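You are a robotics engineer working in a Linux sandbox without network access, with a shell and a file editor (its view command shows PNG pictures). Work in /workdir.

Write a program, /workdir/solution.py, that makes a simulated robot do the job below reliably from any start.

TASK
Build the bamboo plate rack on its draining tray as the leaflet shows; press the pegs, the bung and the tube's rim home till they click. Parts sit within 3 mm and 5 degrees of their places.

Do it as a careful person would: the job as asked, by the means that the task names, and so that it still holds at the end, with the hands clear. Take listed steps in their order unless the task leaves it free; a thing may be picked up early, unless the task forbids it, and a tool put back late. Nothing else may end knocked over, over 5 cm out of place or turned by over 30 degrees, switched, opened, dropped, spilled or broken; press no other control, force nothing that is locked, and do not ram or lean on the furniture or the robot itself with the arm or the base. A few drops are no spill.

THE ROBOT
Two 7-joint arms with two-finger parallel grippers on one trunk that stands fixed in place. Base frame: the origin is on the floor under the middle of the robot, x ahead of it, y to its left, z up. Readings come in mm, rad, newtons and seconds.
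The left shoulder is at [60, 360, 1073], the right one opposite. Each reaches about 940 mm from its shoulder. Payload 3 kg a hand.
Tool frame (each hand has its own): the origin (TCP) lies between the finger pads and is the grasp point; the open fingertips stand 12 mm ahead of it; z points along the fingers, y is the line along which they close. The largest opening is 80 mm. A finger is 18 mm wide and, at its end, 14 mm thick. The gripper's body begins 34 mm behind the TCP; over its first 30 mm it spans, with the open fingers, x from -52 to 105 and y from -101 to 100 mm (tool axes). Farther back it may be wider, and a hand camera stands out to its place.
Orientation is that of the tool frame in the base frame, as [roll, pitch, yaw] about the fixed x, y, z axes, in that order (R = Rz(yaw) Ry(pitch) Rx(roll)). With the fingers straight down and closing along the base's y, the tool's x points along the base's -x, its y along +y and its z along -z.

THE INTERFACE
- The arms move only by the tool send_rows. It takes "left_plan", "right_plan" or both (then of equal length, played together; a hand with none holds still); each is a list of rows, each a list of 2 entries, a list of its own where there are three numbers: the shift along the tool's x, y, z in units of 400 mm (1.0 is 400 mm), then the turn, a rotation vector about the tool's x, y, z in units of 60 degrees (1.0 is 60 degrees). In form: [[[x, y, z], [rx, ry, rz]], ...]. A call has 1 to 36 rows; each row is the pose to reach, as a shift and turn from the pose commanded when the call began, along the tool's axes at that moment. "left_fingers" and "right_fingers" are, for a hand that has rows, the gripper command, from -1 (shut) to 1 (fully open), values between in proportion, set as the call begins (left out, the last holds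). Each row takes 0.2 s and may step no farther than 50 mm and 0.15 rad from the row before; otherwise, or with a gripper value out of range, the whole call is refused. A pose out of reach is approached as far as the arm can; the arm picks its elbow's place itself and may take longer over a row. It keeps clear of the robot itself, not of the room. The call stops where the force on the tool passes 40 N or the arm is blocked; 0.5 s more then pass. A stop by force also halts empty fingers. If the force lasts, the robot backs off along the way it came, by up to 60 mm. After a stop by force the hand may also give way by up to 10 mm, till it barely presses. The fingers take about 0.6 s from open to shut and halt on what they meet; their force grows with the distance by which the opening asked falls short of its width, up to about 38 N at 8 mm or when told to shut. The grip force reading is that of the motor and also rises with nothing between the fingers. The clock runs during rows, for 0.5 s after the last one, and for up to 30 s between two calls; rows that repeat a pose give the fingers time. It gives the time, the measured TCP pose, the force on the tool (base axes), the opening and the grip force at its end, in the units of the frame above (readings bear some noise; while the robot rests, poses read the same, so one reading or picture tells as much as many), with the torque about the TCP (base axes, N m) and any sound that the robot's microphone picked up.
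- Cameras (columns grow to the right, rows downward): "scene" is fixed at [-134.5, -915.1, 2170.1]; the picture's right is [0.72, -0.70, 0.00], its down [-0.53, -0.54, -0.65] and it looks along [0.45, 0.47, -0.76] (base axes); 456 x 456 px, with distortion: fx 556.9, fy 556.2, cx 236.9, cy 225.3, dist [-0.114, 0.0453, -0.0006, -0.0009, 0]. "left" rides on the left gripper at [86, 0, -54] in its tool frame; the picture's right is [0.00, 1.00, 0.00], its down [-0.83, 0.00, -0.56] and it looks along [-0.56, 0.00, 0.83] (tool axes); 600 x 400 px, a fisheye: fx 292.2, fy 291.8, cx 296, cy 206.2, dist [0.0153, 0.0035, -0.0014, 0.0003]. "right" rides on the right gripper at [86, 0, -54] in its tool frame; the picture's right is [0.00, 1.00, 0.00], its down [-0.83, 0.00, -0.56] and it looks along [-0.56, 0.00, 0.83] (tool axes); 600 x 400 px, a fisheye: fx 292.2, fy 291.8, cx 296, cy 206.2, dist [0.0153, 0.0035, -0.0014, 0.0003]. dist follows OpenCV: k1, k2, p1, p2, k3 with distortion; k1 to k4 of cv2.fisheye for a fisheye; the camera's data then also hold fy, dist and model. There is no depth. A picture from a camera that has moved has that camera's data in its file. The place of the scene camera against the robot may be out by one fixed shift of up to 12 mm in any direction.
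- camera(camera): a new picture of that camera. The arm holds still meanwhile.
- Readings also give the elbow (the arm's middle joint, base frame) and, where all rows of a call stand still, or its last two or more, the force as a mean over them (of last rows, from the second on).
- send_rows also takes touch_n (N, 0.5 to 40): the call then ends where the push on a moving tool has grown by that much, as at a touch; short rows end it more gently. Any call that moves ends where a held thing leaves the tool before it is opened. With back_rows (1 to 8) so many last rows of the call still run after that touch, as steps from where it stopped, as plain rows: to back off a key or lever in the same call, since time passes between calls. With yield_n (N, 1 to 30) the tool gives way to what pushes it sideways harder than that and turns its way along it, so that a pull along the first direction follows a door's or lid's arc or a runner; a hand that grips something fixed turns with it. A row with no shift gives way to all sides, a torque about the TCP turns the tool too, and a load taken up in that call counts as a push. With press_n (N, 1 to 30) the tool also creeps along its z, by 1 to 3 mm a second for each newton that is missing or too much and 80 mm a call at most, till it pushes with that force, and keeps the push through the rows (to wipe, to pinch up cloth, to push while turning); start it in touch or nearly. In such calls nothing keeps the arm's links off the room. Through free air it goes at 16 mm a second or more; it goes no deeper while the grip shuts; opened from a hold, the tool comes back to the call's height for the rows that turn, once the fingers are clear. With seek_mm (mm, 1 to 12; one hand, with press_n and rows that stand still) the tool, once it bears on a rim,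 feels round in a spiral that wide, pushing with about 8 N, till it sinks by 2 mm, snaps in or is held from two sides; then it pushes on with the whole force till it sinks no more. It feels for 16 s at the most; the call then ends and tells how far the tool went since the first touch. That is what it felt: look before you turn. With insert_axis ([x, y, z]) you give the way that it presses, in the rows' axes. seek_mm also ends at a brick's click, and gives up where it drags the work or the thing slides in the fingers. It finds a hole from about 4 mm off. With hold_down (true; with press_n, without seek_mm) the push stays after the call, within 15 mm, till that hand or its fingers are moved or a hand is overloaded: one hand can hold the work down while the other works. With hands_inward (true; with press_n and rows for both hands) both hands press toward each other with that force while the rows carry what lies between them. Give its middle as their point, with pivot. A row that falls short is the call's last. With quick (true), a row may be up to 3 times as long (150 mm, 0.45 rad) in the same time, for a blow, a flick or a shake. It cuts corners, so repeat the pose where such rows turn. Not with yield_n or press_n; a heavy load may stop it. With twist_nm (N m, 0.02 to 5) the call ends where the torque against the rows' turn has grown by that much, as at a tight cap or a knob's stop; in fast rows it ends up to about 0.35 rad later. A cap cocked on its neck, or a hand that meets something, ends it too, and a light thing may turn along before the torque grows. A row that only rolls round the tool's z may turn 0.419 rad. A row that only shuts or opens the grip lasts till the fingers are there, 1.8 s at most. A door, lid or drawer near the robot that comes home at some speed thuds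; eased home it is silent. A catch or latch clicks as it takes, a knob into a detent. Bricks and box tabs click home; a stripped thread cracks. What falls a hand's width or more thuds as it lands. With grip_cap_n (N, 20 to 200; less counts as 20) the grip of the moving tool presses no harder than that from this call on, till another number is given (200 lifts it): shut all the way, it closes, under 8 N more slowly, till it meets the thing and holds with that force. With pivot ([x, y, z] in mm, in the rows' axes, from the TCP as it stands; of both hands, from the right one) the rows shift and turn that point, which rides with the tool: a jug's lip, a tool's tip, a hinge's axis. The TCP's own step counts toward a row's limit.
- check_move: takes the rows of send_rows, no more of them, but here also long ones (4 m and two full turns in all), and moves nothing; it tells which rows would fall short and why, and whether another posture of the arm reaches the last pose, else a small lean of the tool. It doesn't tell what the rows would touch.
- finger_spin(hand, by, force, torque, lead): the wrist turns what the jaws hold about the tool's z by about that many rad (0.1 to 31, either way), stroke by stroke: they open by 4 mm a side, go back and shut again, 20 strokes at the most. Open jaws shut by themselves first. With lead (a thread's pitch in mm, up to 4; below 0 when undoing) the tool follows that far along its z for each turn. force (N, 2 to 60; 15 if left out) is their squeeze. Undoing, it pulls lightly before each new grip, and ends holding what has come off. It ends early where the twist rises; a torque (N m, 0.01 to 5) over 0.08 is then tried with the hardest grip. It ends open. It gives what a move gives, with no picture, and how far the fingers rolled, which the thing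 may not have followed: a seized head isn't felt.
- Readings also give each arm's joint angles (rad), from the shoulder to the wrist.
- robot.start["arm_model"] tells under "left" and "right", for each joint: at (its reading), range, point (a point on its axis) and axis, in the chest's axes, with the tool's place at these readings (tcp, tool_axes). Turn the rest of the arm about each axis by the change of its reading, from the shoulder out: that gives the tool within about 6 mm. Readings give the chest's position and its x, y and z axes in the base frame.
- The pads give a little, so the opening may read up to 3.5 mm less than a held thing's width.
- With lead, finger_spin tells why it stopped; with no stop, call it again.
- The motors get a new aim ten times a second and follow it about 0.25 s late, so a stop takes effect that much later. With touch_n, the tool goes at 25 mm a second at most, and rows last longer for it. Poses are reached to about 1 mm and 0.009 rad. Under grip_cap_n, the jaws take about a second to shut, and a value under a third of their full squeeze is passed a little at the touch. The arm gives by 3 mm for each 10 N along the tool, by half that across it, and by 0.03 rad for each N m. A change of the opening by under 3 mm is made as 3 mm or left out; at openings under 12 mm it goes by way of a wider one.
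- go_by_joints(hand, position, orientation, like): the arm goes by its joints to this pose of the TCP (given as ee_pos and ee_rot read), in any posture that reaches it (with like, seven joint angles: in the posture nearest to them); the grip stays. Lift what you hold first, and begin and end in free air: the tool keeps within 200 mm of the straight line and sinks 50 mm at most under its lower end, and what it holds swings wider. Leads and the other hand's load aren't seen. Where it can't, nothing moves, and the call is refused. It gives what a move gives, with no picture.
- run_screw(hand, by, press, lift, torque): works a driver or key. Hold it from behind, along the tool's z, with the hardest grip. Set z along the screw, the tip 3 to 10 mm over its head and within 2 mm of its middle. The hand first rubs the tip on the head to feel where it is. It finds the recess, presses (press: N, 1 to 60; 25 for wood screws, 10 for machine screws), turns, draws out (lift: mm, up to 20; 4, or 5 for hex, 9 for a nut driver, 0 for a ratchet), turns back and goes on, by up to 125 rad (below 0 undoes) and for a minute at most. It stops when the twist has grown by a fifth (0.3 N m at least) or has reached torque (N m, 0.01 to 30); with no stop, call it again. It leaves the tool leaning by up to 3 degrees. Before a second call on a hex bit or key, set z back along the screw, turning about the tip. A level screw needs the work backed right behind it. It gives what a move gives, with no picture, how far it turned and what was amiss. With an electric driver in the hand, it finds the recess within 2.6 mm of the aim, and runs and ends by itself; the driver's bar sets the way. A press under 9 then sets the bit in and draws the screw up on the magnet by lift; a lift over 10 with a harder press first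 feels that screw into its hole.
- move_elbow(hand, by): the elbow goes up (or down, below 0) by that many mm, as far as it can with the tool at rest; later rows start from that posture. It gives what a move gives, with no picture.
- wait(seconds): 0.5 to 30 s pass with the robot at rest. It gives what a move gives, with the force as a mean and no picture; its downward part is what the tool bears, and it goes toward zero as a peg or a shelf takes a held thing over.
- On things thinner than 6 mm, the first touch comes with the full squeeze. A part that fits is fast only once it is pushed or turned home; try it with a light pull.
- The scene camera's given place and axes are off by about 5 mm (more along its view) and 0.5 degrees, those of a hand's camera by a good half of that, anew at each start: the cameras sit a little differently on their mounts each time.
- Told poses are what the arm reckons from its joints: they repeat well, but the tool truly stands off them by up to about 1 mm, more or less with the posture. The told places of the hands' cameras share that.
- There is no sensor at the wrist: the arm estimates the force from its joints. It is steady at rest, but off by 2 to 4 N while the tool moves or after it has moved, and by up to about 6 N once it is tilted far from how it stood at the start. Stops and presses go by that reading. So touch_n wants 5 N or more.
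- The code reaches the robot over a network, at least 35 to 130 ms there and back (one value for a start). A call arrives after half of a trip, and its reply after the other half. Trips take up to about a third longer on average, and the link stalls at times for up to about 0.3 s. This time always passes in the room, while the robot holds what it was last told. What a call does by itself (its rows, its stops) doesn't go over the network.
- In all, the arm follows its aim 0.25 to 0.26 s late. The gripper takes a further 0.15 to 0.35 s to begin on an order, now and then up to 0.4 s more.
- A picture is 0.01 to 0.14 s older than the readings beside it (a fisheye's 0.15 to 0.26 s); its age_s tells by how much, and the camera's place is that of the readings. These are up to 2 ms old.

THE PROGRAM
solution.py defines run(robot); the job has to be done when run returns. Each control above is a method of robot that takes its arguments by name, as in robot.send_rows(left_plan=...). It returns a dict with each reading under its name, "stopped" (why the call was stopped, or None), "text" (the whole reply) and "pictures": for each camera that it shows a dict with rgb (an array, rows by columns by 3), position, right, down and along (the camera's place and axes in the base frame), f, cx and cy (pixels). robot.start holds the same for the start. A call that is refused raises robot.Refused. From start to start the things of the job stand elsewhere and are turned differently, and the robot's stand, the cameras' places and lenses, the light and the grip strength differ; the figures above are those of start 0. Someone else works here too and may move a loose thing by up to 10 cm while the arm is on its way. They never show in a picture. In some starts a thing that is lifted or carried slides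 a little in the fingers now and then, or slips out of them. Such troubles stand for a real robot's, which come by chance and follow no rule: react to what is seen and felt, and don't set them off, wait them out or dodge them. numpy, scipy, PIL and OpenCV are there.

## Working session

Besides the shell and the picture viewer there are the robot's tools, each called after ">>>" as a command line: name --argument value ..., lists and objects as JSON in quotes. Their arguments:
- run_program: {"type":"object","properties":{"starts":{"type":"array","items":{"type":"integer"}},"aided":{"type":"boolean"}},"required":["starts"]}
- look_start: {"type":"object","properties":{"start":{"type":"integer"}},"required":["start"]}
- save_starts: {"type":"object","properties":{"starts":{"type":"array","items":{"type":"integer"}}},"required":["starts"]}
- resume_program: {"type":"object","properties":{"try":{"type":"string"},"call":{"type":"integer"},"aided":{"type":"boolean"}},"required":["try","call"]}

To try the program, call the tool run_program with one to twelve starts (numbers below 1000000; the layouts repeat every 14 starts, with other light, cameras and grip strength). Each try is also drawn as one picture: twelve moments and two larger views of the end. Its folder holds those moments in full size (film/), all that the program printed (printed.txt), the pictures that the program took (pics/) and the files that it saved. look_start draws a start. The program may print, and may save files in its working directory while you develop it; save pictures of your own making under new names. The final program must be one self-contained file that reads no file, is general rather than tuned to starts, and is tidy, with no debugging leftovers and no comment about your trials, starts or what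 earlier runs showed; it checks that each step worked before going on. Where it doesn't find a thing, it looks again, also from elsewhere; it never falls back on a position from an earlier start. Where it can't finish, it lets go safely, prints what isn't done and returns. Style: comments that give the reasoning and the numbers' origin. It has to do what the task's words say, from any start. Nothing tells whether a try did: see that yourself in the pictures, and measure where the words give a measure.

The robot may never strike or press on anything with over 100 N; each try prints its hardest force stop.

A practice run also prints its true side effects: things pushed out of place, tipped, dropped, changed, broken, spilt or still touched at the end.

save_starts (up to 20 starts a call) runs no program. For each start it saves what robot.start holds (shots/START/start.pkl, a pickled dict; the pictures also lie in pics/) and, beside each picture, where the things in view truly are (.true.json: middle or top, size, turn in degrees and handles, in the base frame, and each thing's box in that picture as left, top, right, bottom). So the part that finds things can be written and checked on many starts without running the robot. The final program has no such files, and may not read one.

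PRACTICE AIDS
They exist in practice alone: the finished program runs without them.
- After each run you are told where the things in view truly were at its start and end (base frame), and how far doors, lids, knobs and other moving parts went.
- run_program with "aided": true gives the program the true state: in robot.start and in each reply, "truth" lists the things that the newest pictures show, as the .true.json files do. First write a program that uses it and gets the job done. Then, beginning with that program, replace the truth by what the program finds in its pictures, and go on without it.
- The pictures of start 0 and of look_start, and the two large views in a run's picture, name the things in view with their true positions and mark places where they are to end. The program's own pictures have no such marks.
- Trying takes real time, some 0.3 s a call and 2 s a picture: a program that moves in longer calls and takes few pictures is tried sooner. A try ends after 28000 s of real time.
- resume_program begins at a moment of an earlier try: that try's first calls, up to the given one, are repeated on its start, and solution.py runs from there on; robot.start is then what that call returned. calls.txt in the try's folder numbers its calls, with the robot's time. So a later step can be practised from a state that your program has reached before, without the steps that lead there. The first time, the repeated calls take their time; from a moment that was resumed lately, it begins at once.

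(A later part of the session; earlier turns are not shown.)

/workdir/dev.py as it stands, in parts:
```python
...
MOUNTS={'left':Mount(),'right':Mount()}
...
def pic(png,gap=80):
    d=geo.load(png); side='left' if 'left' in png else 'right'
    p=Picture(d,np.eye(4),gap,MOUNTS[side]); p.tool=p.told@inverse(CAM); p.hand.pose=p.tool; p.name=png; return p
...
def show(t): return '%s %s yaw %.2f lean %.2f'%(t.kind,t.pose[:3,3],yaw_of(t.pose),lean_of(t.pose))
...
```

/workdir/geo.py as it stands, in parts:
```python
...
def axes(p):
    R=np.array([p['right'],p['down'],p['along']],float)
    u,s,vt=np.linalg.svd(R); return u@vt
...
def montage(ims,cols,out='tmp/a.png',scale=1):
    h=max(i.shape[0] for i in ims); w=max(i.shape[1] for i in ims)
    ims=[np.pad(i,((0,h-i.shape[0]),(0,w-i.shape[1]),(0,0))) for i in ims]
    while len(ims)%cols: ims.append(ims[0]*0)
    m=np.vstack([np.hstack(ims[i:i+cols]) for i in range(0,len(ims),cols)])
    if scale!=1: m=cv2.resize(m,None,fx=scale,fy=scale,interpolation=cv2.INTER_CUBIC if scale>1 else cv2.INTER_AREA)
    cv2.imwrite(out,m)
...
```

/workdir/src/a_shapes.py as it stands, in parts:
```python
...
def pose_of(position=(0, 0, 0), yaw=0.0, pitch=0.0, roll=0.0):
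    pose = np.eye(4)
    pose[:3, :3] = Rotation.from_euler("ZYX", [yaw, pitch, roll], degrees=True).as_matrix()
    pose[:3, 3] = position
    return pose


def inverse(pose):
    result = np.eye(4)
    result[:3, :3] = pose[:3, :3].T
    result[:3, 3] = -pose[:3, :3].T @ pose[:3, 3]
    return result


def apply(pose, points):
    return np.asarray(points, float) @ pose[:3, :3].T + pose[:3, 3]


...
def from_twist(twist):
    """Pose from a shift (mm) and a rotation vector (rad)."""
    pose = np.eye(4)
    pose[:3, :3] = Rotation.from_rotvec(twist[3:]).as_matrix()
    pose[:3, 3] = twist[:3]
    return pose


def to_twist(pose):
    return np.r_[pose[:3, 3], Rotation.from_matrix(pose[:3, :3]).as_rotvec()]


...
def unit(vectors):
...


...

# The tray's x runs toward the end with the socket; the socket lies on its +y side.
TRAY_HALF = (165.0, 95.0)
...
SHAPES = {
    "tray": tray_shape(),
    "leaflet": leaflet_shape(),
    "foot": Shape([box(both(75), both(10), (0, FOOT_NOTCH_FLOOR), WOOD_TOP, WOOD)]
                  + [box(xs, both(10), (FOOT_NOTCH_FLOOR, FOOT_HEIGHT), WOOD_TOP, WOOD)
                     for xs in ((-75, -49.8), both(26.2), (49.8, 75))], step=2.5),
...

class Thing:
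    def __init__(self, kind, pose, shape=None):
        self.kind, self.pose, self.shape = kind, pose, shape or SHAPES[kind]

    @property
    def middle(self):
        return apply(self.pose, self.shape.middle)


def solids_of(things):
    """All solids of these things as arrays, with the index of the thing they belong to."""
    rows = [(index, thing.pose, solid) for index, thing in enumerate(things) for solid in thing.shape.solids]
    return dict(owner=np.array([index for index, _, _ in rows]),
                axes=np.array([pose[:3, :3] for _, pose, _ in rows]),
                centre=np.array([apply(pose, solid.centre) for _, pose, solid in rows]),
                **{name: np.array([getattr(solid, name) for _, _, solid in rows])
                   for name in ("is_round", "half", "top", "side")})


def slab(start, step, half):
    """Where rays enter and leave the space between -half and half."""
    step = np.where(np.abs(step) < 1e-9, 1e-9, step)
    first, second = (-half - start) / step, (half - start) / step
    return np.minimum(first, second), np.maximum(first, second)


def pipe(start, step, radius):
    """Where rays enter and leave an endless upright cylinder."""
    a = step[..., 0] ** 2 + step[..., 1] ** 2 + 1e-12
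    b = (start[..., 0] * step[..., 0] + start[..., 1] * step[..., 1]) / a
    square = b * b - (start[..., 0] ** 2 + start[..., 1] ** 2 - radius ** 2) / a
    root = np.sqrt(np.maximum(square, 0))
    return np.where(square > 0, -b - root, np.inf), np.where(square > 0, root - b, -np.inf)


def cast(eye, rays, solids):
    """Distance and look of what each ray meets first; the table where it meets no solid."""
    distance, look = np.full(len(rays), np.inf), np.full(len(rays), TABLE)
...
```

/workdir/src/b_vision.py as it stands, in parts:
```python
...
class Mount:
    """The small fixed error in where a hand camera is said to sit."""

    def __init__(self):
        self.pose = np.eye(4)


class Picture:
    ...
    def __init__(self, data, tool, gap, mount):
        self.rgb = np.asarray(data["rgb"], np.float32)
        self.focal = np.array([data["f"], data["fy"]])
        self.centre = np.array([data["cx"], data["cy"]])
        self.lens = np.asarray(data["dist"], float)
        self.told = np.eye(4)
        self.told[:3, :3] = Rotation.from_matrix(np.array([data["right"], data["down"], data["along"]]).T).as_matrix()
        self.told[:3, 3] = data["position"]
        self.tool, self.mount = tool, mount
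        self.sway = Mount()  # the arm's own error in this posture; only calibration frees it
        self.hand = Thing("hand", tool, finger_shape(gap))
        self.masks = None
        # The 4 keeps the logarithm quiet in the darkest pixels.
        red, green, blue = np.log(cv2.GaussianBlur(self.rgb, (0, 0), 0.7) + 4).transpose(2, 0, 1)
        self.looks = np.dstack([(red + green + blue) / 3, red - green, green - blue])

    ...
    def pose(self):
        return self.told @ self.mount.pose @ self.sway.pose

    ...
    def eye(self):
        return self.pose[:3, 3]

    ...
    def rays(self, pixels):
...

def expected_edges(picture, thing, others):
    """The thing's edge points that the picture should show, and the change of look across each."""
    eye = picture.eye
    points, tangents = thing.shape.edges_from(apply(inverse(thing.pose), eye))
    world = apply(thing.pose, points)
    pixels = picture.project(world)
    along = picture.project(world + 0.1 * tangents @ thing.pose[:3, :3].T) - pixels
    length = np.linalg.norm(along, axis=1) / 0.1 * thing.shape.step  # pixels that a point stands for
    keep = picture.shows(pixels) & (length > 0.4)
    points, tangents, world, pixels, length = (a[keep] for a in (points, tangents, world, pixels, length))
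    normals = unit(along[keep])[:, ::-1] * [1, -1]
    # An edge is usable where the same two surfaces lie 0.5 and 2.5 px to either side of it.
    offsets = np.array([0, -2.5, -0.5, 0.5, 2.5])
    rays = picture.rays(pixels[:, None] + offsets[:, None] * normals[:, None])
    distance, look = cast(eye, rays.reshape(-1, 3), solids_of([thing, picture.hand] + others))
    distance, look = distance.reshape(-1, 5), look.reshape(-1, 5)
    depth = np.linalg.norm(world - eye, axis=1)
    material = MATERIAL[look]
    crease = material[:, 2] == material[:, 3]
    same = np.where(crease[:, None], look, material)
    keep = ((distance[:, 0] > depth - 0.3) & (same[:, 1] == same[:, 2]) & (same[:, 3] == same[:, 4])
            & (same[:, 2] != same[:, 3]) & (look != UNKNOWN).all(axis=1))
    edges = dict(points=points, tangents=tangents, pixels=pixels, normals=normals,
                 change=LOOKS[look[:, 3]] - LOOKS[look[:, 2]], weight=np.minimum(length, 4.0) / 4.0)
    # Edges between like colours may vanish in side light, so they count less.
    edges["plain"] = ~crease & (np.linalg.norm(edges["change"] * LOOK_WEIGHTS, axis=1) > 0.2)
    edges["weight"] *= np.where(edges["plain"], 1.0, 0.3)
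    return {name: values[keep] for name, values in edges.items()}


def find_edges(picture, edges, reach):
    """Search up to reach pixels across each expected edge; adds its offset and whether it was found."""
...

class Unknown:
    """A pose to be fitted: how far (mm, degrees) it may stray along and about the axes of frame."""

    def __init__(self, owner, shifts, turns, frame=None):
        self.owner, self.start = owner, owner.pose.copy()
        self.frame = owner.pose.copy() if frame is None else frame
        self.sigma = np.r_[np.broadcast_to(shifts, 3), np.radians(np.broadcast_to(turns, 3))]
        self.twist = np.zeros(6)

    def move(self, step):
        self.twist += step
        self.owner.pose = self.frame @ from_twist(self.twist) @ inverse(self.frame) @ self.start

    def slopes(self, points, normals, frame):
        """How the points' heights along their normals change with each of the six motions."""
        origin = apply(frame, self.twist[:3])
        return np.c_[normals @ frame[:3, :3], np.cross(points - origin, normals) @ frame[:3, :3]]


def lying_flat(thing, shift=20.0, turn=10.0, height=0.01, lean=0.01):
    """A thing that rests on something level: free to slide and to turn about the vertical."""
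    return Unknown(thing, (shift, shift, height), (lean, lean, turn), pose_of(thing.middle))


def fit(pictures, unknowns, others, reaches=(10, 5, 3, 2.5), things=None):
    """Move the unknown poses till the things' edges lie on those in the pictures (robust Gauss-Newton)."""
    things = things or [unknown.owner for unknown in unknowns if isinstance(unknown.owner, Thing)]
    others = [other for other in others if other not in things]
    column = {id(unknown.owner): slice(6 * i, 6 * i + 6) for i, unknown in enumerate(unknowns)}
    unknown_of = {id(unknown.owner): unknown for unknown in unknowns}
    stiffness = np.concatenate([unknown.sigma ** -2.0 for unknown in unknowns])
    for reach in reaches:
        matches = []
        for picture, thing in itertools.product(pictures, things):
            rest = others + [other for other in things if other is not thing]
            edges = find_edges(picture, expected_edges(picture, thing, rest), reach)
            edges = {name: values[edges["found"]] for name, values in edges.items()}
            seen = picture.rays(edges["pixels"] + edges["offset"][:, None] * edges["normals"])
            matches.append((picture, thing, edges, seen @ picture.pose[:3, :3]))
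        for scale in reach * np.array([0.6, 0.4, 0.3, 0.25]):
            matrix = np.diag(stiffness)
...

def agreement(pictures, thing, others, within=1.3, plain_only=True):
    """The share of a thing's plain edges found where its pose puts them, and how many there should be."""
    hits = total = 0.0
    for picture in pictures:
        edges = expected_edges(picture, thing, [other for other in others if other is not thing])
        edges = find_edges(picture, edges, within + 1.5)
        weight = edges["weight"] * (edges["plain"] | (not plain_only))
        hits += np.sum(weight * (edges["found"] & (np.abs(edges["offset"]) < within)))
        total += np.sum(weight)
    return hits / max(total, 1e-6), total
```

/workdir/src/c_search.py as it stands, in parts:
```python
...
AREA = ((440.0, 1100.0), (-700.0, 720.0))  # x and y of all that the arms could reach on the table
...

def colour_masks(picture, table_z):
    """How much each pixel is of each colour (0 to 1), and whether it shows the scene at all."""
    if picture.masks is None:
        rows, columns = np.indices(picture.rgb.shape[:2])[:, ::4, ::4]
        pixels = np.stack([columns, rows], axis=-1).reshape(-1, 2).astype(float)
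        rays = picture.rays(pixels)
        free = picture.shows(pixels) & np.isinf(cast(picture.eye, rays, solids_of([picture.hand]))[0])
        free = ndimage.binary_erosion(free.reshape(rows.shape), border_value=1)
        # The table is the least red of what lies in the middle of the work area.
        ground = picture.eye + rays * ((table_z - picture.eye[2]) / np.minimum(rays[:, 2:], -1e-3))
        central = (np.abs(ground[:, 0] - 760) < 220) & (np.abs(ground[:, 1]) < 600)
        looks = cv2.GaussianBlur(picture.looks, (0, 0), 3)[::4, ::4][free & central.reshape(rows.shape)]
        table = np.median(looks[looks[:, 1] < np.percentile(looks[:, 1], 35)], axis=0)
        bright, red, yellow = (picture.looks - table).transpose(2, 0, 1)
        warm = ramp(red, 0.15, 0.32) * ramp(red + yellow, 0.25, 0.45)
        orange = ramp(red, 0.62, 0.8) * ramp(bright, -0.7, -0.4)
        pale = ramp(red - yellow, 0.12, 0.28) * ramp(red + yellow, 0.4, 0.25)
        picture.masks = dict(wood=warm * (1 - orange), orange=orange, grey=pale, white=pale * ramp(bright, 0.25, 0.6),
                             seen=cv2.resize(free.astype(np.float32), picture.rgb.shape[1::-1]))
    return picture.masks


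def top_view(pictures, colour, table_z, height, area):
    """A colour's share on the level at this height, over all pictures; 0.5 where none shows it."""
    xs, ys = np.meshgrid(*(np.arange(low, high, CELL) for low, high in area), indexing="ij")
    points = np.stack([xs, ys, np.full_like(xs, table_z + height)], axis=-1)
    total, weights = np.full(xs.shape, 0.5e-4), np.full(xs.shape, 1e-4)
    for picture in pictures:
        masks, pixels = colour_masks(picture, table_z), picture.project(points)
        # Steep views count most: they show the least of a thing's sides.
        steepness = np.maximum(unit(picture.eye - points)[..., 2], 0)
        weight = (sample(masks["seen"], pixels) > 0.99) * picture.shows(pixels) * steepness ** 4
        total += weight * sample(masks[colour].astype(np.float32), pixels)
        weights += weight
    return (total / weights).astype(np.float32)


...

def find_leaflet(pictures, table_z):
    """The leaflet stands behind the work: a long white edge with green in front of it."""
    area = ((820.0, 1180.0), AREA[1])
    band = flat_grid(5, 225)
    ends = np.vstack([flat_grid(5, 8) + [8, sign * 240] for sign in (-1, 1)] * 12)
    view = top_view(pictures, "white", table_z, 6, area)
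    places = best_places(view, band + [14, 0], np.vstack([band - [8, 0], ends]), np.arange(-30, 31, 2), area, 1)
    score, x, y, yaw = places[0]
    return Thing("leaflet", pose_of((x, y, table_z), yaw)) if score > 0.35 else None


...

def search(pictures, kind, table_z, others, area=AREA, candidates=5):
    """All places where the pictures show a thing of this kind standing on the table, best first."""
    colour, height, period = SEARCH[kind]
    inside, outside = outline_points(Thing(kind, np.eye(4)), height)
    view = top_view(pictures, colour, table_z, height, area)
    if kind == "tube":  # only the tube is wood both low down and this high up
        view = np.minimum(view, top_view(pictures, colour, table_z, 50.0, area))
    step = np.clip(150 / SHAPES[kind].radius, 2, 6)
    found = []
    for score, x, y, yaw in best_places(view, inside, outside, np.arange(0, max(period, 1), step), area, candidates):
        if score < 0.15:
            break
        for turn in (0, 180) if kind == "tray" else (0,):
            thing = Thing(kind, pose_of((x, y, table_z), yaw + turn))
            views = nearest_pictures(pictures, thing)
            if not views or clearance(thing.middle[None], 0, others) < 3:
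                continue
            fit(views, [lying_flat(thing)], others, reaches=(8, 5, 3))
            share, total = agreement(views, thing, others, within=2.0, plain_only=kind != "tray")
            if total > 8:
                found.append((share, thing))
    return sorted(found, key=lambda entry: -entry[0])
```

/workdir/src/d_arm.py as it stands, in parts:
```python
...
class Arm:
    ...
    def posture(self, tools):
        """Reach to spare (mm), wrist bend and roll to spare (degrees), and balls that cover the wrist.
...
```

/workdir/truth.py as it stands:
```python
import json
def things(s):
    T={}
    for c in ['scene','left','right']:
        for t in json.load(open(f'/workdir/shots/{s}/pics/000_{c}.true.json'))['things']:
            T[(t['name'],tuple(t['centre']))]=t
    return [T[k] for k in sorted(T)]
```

```bash
cd /workdir && ./py - <<'E'
import re
s=open('src/a_shapes.py').read()
old=s[s.index('class Thing:'):s.index('def solids_of')]
new='''class Thing:
    """A shape at a pose. One that is held, or sits in another thing, rides along with that parent."""

    def __init__(self, kind, pose, shape=None, parent=None):
        self.kind, self.shape, self.parent = kind, shape or SHAPES[kind], parent
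        self.pose = pose

    @property
    def base(self):
        return np.eye(4) if self.parent is None else self.parent.pose

    @property
    def pose(self):
        return self.base @ self.local

    @pose.setter
    def pose(self, pose):
        self.local = inverse(self.base) @ pose

    @property
    def middle(self):
        return apply(self.pose, self.shape.middle)

    @property
    def points(self):
        return apply(self.pose, self.shape.points)

    def attach(self, parent):
        pose, self.parent = self.pose, parent
        self.pose = pose

    def lineage(self):
        """The thing and the things that it rides on."""
        return [self] + (self.parent.lineage() if isinstance(self.parent, Thing) else [])


'''
s=s.replace(old,new)
s=s.replace('''# The tray's x runs toward''','''TABLE_Z = 740.0

# The tray's x runs toward''')
open('src/a_shapes.py','w').write(s)

s=open('src/b_vision.py').read()
s=s.replace('''    """The small fixed error in where a hand camera is said to sit."""

    def __init__(self):
        self.pose = np.eye(4)
''','''    """A small error in where a hand camera is said to sit, in the camera's axes."""

    def __init__(self):
        self.base, self.local = np.eye(4), np.eye(4)
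''')
s=s.replace("return self.told @ self.mount.pose @ self.sway.pose","return self.told @ self.mount.local @ self.sway.local")
s=s.replace("self.sway = Mount()  # the arm's own error in this posture; only calibration frees it","self.sway = Mount()  # the arm's own error in this posture")
old=s[s.index('class Unknown:'):s.index('def agreement')]
new='''class Unknown:
    """A pose to be fitted: how far (mm, degrees) it may stray along and about the axes of frame."""

    def __init__(self, owner, shifts, turns, frame):
        self.owner, self.start = owner, owner.local.copy()
        self.frame = inverse(owner.base) @ frame
        self.sigma = np.r_[np.broadcast_to(shifts, 3), np.radians(np.broadcast_to(turns, 3))]
        self.twist = np.zeros(6)

    def move(self, step):
        self.twist += step
        self.owner.local = self.frame @ from_twist(self.twist) @ inverse(self.frame) @ self.start

    def slopes(self, points, normals, base):
        """How the points' heights along their normals change with each of the six motions."""
        frame = base @ self.frame
        origin = apply(frame, self.twist[:3])
        return np.c_[normals @ frame[:3, :3], np.cross(points - origin, normals) @ frame[:3, :3]]


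def lying_flat(thing, shift=20.0, turn=10.0, height=0.01, lean=0.01):
    """A thing that rests on something level: free to slide and to turn about the vertical."""
    return Unknown(thing, (shift, shift, height), (lean, lean, turn), pose_of(thing.middle))


def swaying(picture):
    """The camera truly stands off its told place by up to about 1 mm, with the arm's posture."""
    return Unknown(picture.sway, 0.6, 0.12, np.eye(4))


def fit(pictures, unknowns, scene, reaches=(10, 5, 3, 2.5)):
    """Move the unknown poses till the things' edges lie on those in the pictures (robust Gauss-Newton).

    The things of the scene that ride on an unknown are fitted with it; the others only hide or back them.
    """
    column = {unknown.owner: (slice(6 * i, 6 * i + 6), unknown) for i, unknown in enumerate(unknowns)}
    scene = list(scene) + [owner for owner in column if isinstance(owner, Thing) and owner not in scene]
    things = [thing for thing in scene if any(link in column for link in thing.lineage())]
    stiffness = np.concatenate([unknown.sigma ** -2.0 for unknown in unknowns])
    for reach in reaches:
        matches = []
        for picture, thing in itertools.product(pictures, things):
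            edges = find_edges(picture, expected_edges(picture, thing, scene), reach)
            edges = {name: values[edges["found"]] for name, values in edges.items()}
            seen = picture.rays(edges["pixels"] + edges["offset"][:, None] * edges["normals"])
            matches.append((picture, thing, edges, seen @ picture.pose[:3, :3]))
        for scale in reach * np.array([0.6, 0.4, 0.3, 0.25]):
            matrix = np.diag(stiffness)
            vector = -stiffness * np.concatenate([unknown.twist for unknown in unknowns])
            for picture, thing, edges, seen in matches:
                # Each point has to lie in the plane through the eye and the edge that was seen.
                camera, pose = picture.pose, thing.pose
                points = apply(pose, edges["points"])
                normals = unit(np.cross(seen @ camera[:3, :3].T, edges["tangents"] @ pose[:3, :3].T))
                normals *= picture.focal[0] / np.linalg.norm(points - camera[:3, 3], axis=1, keepdims=True)
                misses = np.sum(normals * (points - camera[:3, 3]), axis=1)
                slopes = np.zeros((len(points), len(vector)))
                movers = [(link, 1, link.base) for link in thing.lineage()]
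                movers += [(picture.mount, -1, picture.told), (picture.sway, -1, picture.told @ picture.mount.local)]
                for owner, sign, base in movers:
                    if owner in column:
                        columns, unknown = column[owner]
                        slopes[:, columns] = sign * unknown.slopes(points, normals, base)
                weights = edges["weight"] / (1 + (misses / scale) ** 2) ** 2
                matrix += slopes.T @ (slopes * weights[:, None])
                vector -= slopes.T @ (weights * misses)
            step = np.linalg.solve(matrix, vector)
            for columns, unknown in column.values():
                unknown.move(step[columns])


'''
s=s.replace(old,new)
s=s.replace("def expected_edges(picture, thing, others):","def expected_edges(picture, thing, scene):")
s=s.replace("    distance, look = cast(eye, rays.reshape(-1, 3), solids_of([thing, picture.hand] + others))\n",
"    others = [other for other in scene if other is not thing and in_line(eye, thing, other)]\n    distance, look = cast(eye, rays.reshape(-1, 3), solids_of([thing, picture.hand] + others))\n")
s=s.replace('''def expected_edges(''','''def in_line(eye, first, second):
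    """Whether the balls round two things overlap as seen from eye."""
    offsets = [thing.middle - eye for thing in (first, second)]
    sizes = [thing.shape.radius / np.linalg.norm(offset) for thing, offset in zip((first, second), offsets)]
    between = np.arccos(np.clip(unit(offsets[0]) @ unit(offsets[1]), -1, 1))
    return max(sizes) >= 1 or between < np.arcsin(sizes).sum() + 0.02


def expected_edges(''')
s=s.replace("def agreement(pictures, thing, others, within=1.3, plain_only=True):","def agreement(pictures, thing, scene, within=1.3, plain_only=True):")
s=s.replace('''        edges = expected_edges(picture, thing, [other for other in others if other is not thing])
        edges = find_edges(picture, edges, within + 1.5)
''','''        edges = find_edges(picture, expected_edges(picture, thing, scene), within + 1.5)
''')
open('src/b_vision.py','w').write(s)

s=open('src/c_search.py').read()
s=s.replace("def colour_masks(picture, table_z):","def colour_masks(picture):").replace("colour_masks(picture, table_z)","colour_masks(picture)")
s=s.replace("colour, table_z, ","colour, ").replace('"white", table_z, ','"white", ').replace("def find_leaflet(pictures, table_z)","def find_leaflet(pictures)").replace("kind, table_z, others","kind, others").replace("table_z","TABLE_Z")
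open('src/c_search.py','w').write(s)
E
cat > tmp/t3.py <<'E'
from dev import *
import time
from truth import things
ims=[]
for s in (4,8,12):
    MOUNTS['left'].local=np.eye(4); MOUNTS['right'].local=np.eye(4)
    ps=[pic(f) for f in sorted(glob.glob(f'runs/008_start{s}/pics/*_left.png')+glob.glob(f'runs/008_start{s}/pics/*_right.png')) if '000_' not in f]
    t0=time.time()
    r=search(ps,'tray',[],candidates=1)
    tray=r[0][1]
    un=[lying_flat(tray)]+[Unknown(m,(3,3,5),0.4,np.eye(4)) for m in MOUNTS.values()]+[swaying(p) for p in ps]
    fit(ps,un,[],reaches=(10,6,4,3,2.5))
    print(show(tray),[to_twist(m.local)*[1,1,1,57.3,57.3,57.3] for m in MOUNTS.values()],agreement(ps,tray,[]),time.time()-t0)
    for p in ps: print('   ',p.name[-14:],to_twist(p.sway.local)*[1,1,1,57.3,57.3,57.3],agreement([p],tray,[]))
    v=top_view(ps,'white',6,AREA); ims.append(np.dstack([(v[::-1,::-1]*255).astype(np.uint8)]*3))
    v=top_view(ps,'wood',16,AREA); ims.append(np.dstack([(v[::-1,::-1]*255).astype(np.uint8)]*3))
    print([(t['name'][-5:],t['centre'][:2],t['yaw']) for t in things(s) if 'tray' in t['name']])
montage(ims,2)
E
./py tmp/t3.py
```

```text
tray [763.4  -51.79 740.  ] yaw -179.31 lean 0.00 [array([-1.96,  1.16,  1.2 ,  0.11, -0.23, -0.43]), array([-0.53, -0.72,  1.27,  0.04,  0.18,  0.04])] (np.float64(0.9078795690875173), np.float64(1574.4370267604227)) 2.7960963249206543
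    s/007_left.png [-0.83 -0.17  0.85  0.05 -0.47 -0.06] (np.float64(0.7062602169844829), np.float64(73.04602216126091))
    s/009_left.png [ 0.12  0.01 -0.18  0.03  0.1   0.04] (np.float64(0.49657865473070867), np.float64(131.36446541438406))
    s/011_left.png [-0.02 -0.22  0.04  0.06  0.03  0.04] (np.float64(0.976860937209198), np.float64(163.09688210641824))
    s/014_left.png [ 0.26 -0.04 -0.63 -0.04  0.21  0.  ] (np.float64(0.7850483880445647), np.float64(162.1139921798903))
    s/016_left.png [ 0.4   0.47 -0.06 -0.09  0.11 -0.06] (np.float64(0.9964971829339695), np.float64(189.09999761431203))
    /022_right.png [ 0.54 -0.08  0.36  0.02  0.11  0.02] (np.float64(0.9184237929766972), np.float64(126.09813155882249))
    /024_right.png [ 0.5   0.18 -0.26 -0.04  0.01 -0.04] (np.float64(0.990597603423578), np.float64(143.0523245903831))
    /026_right.png [-0.36  0.46  0.57 -0.11 -0.1   0.03] (np.float64(0.975232658862105), np.float64(183.10488471323737))
    /029_right.png [-0.16 -0.23 -0.02  0.04  0.04  0.05] (np.float64(1.0), np.float64(194.37975874405748))
    /031_right.png [-0.54 -0.35 -0.62  0.09 -0.04 -0.06] (np.float64(0.9904343094998507), np.float64(209.0805676776567))
[(' tray', [763.0, -51.0], -179.0)]
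tray [758.51  35.42 740.  ] yaw -91.58 lean 0.00 [array([-0.01, -3.59,  9.37, -0.22, -0.22,  0.32]), array([-1.14, -2.15,  2.37, -0.05, -0.21,  0.42])] (np.float64(0.9414482521042828), np.float64(1611.4548115977213)) 2.5762741565704346
    s/006_left.png [-1.07 -0.25  0.51  0.06 -0.35 -0.09] (np.float64(0.762136872776079), np.float64(88.04258738375734))
    s/008_left.png [ 0.24  0.06  0.39 -0.01  0.07  0.05] (np.float64(1.0), np.float64(153.9511056269019))
    s/011_left.png [ 0.51  0.51  0.53 -0.15  0.13  0.07] (np.float64(1.0), np.float64(186.51954476685862))
    s/013_left.png [-0.22  0.17 -0.31  0.05  0.04  0.03] (np.float64(1.0), np.float64(187.48636989628284))
    s/016_left.png [ 0.55 -0.62 -0.98  0.03  0.09 -0.04] (np.float64(1.0), np.float64(221.6245671170724))
    /021_right.png [ 0.03  0.15  0.21 -0.05  0.07 -0.03] (np.float64(0.594193289104604), np.float64(76.65240037591266))
    /023_right.png [ 0.4  -0.06  0.26  0.03  0.07  0.04] (np.float64(0.8568146040100297), np.float64(142.4971623563859))
    /026_right.png [ 0.16 -0.59  0.33  0.15  0.02  0.05] (np.float64(1.0), np.float64(180.58554532073518))
    /028_right.png [-0.72 -0.16 -0.48  0.01 -0.2   0.06] (np.float64(0.948076731893217), np.float64(172.05390511484126))
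    /031_right.png [ 0.09  0.57 -0.28 -0.14  0.02 -0.07] (np.float64(0.9358140251789511), np.float64(202.04162363897325))
[(' tray', [758.0, 36.0], -91.0)]
tray [764.09  93.16 740.  ] yaw -8.49 lean 0.00 [array([-0.16, -0.22,  0.68, -0.1 ,  0.22,  0.1 ]), array([-0.08,  1.05,  2.29, -0.31, -0.08,  0.08])] (np.float64(0.9217227059598607), np.float64(1583.5704888911412)) 2.6888678073883057
    s/007_left.png [-1.29 -0.11  0.54  0.05 -0.42 -0.03] (np.float64(0.5972770422673883), np.float64(131.744306741904))
    s/009_left.png [-0.46  0.11 -0.44 -0.03  0.04  0.07] (np.float64(0.9915543316666586), np.float64(154.3234046344974))
    s/011_left.png [-0.    0.57  0.78 -0.18  0.03 -0.  ] (np.float64(1.0), np.float64(180.94887431571553))
    s/014_left.png [ 0.51 -0.48 -0.45  0.1   0.09 -0.04] (np.float64(1.0), np.float64(214.3788398231428))
    s/016_left.png [ 1.24 -0.09 -0.43  0.06  0.28  0.01] (np.float64(1.0), np.float64(210.6023858929819))
    /022_right.png [ 0.35  0.14  0.42 -0.02  0.23 -0.07] (np.float64(0.821748233887261), np.float64(65.23915963657504))
    /024_right.png [ 0.38  0.09  0.03 -0.02  0.03 -0.  ] (np.float64(0.7081705265128219), np.float64(139.18211134093872))
    /026_right.png [ 0.66  0.24 -0.47 -0.01  0.04 -0.06] (np.float64(1.0), np.float64(161.56034457960396))
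    /029_right.png [-0.16 -0.84 -0.5   0.06 -0.13  0.01] (np.float64(0.8999741594252039), np.float64(147.0651288517191))
    /031_right.png [-1.24  0.42  0.56 -0.04 -0.18  0.13] (np.float64(0.98520640250651), np.float64(178.5259330740628))
[(' tray', [764.0, 93.0], -8.0)]
```

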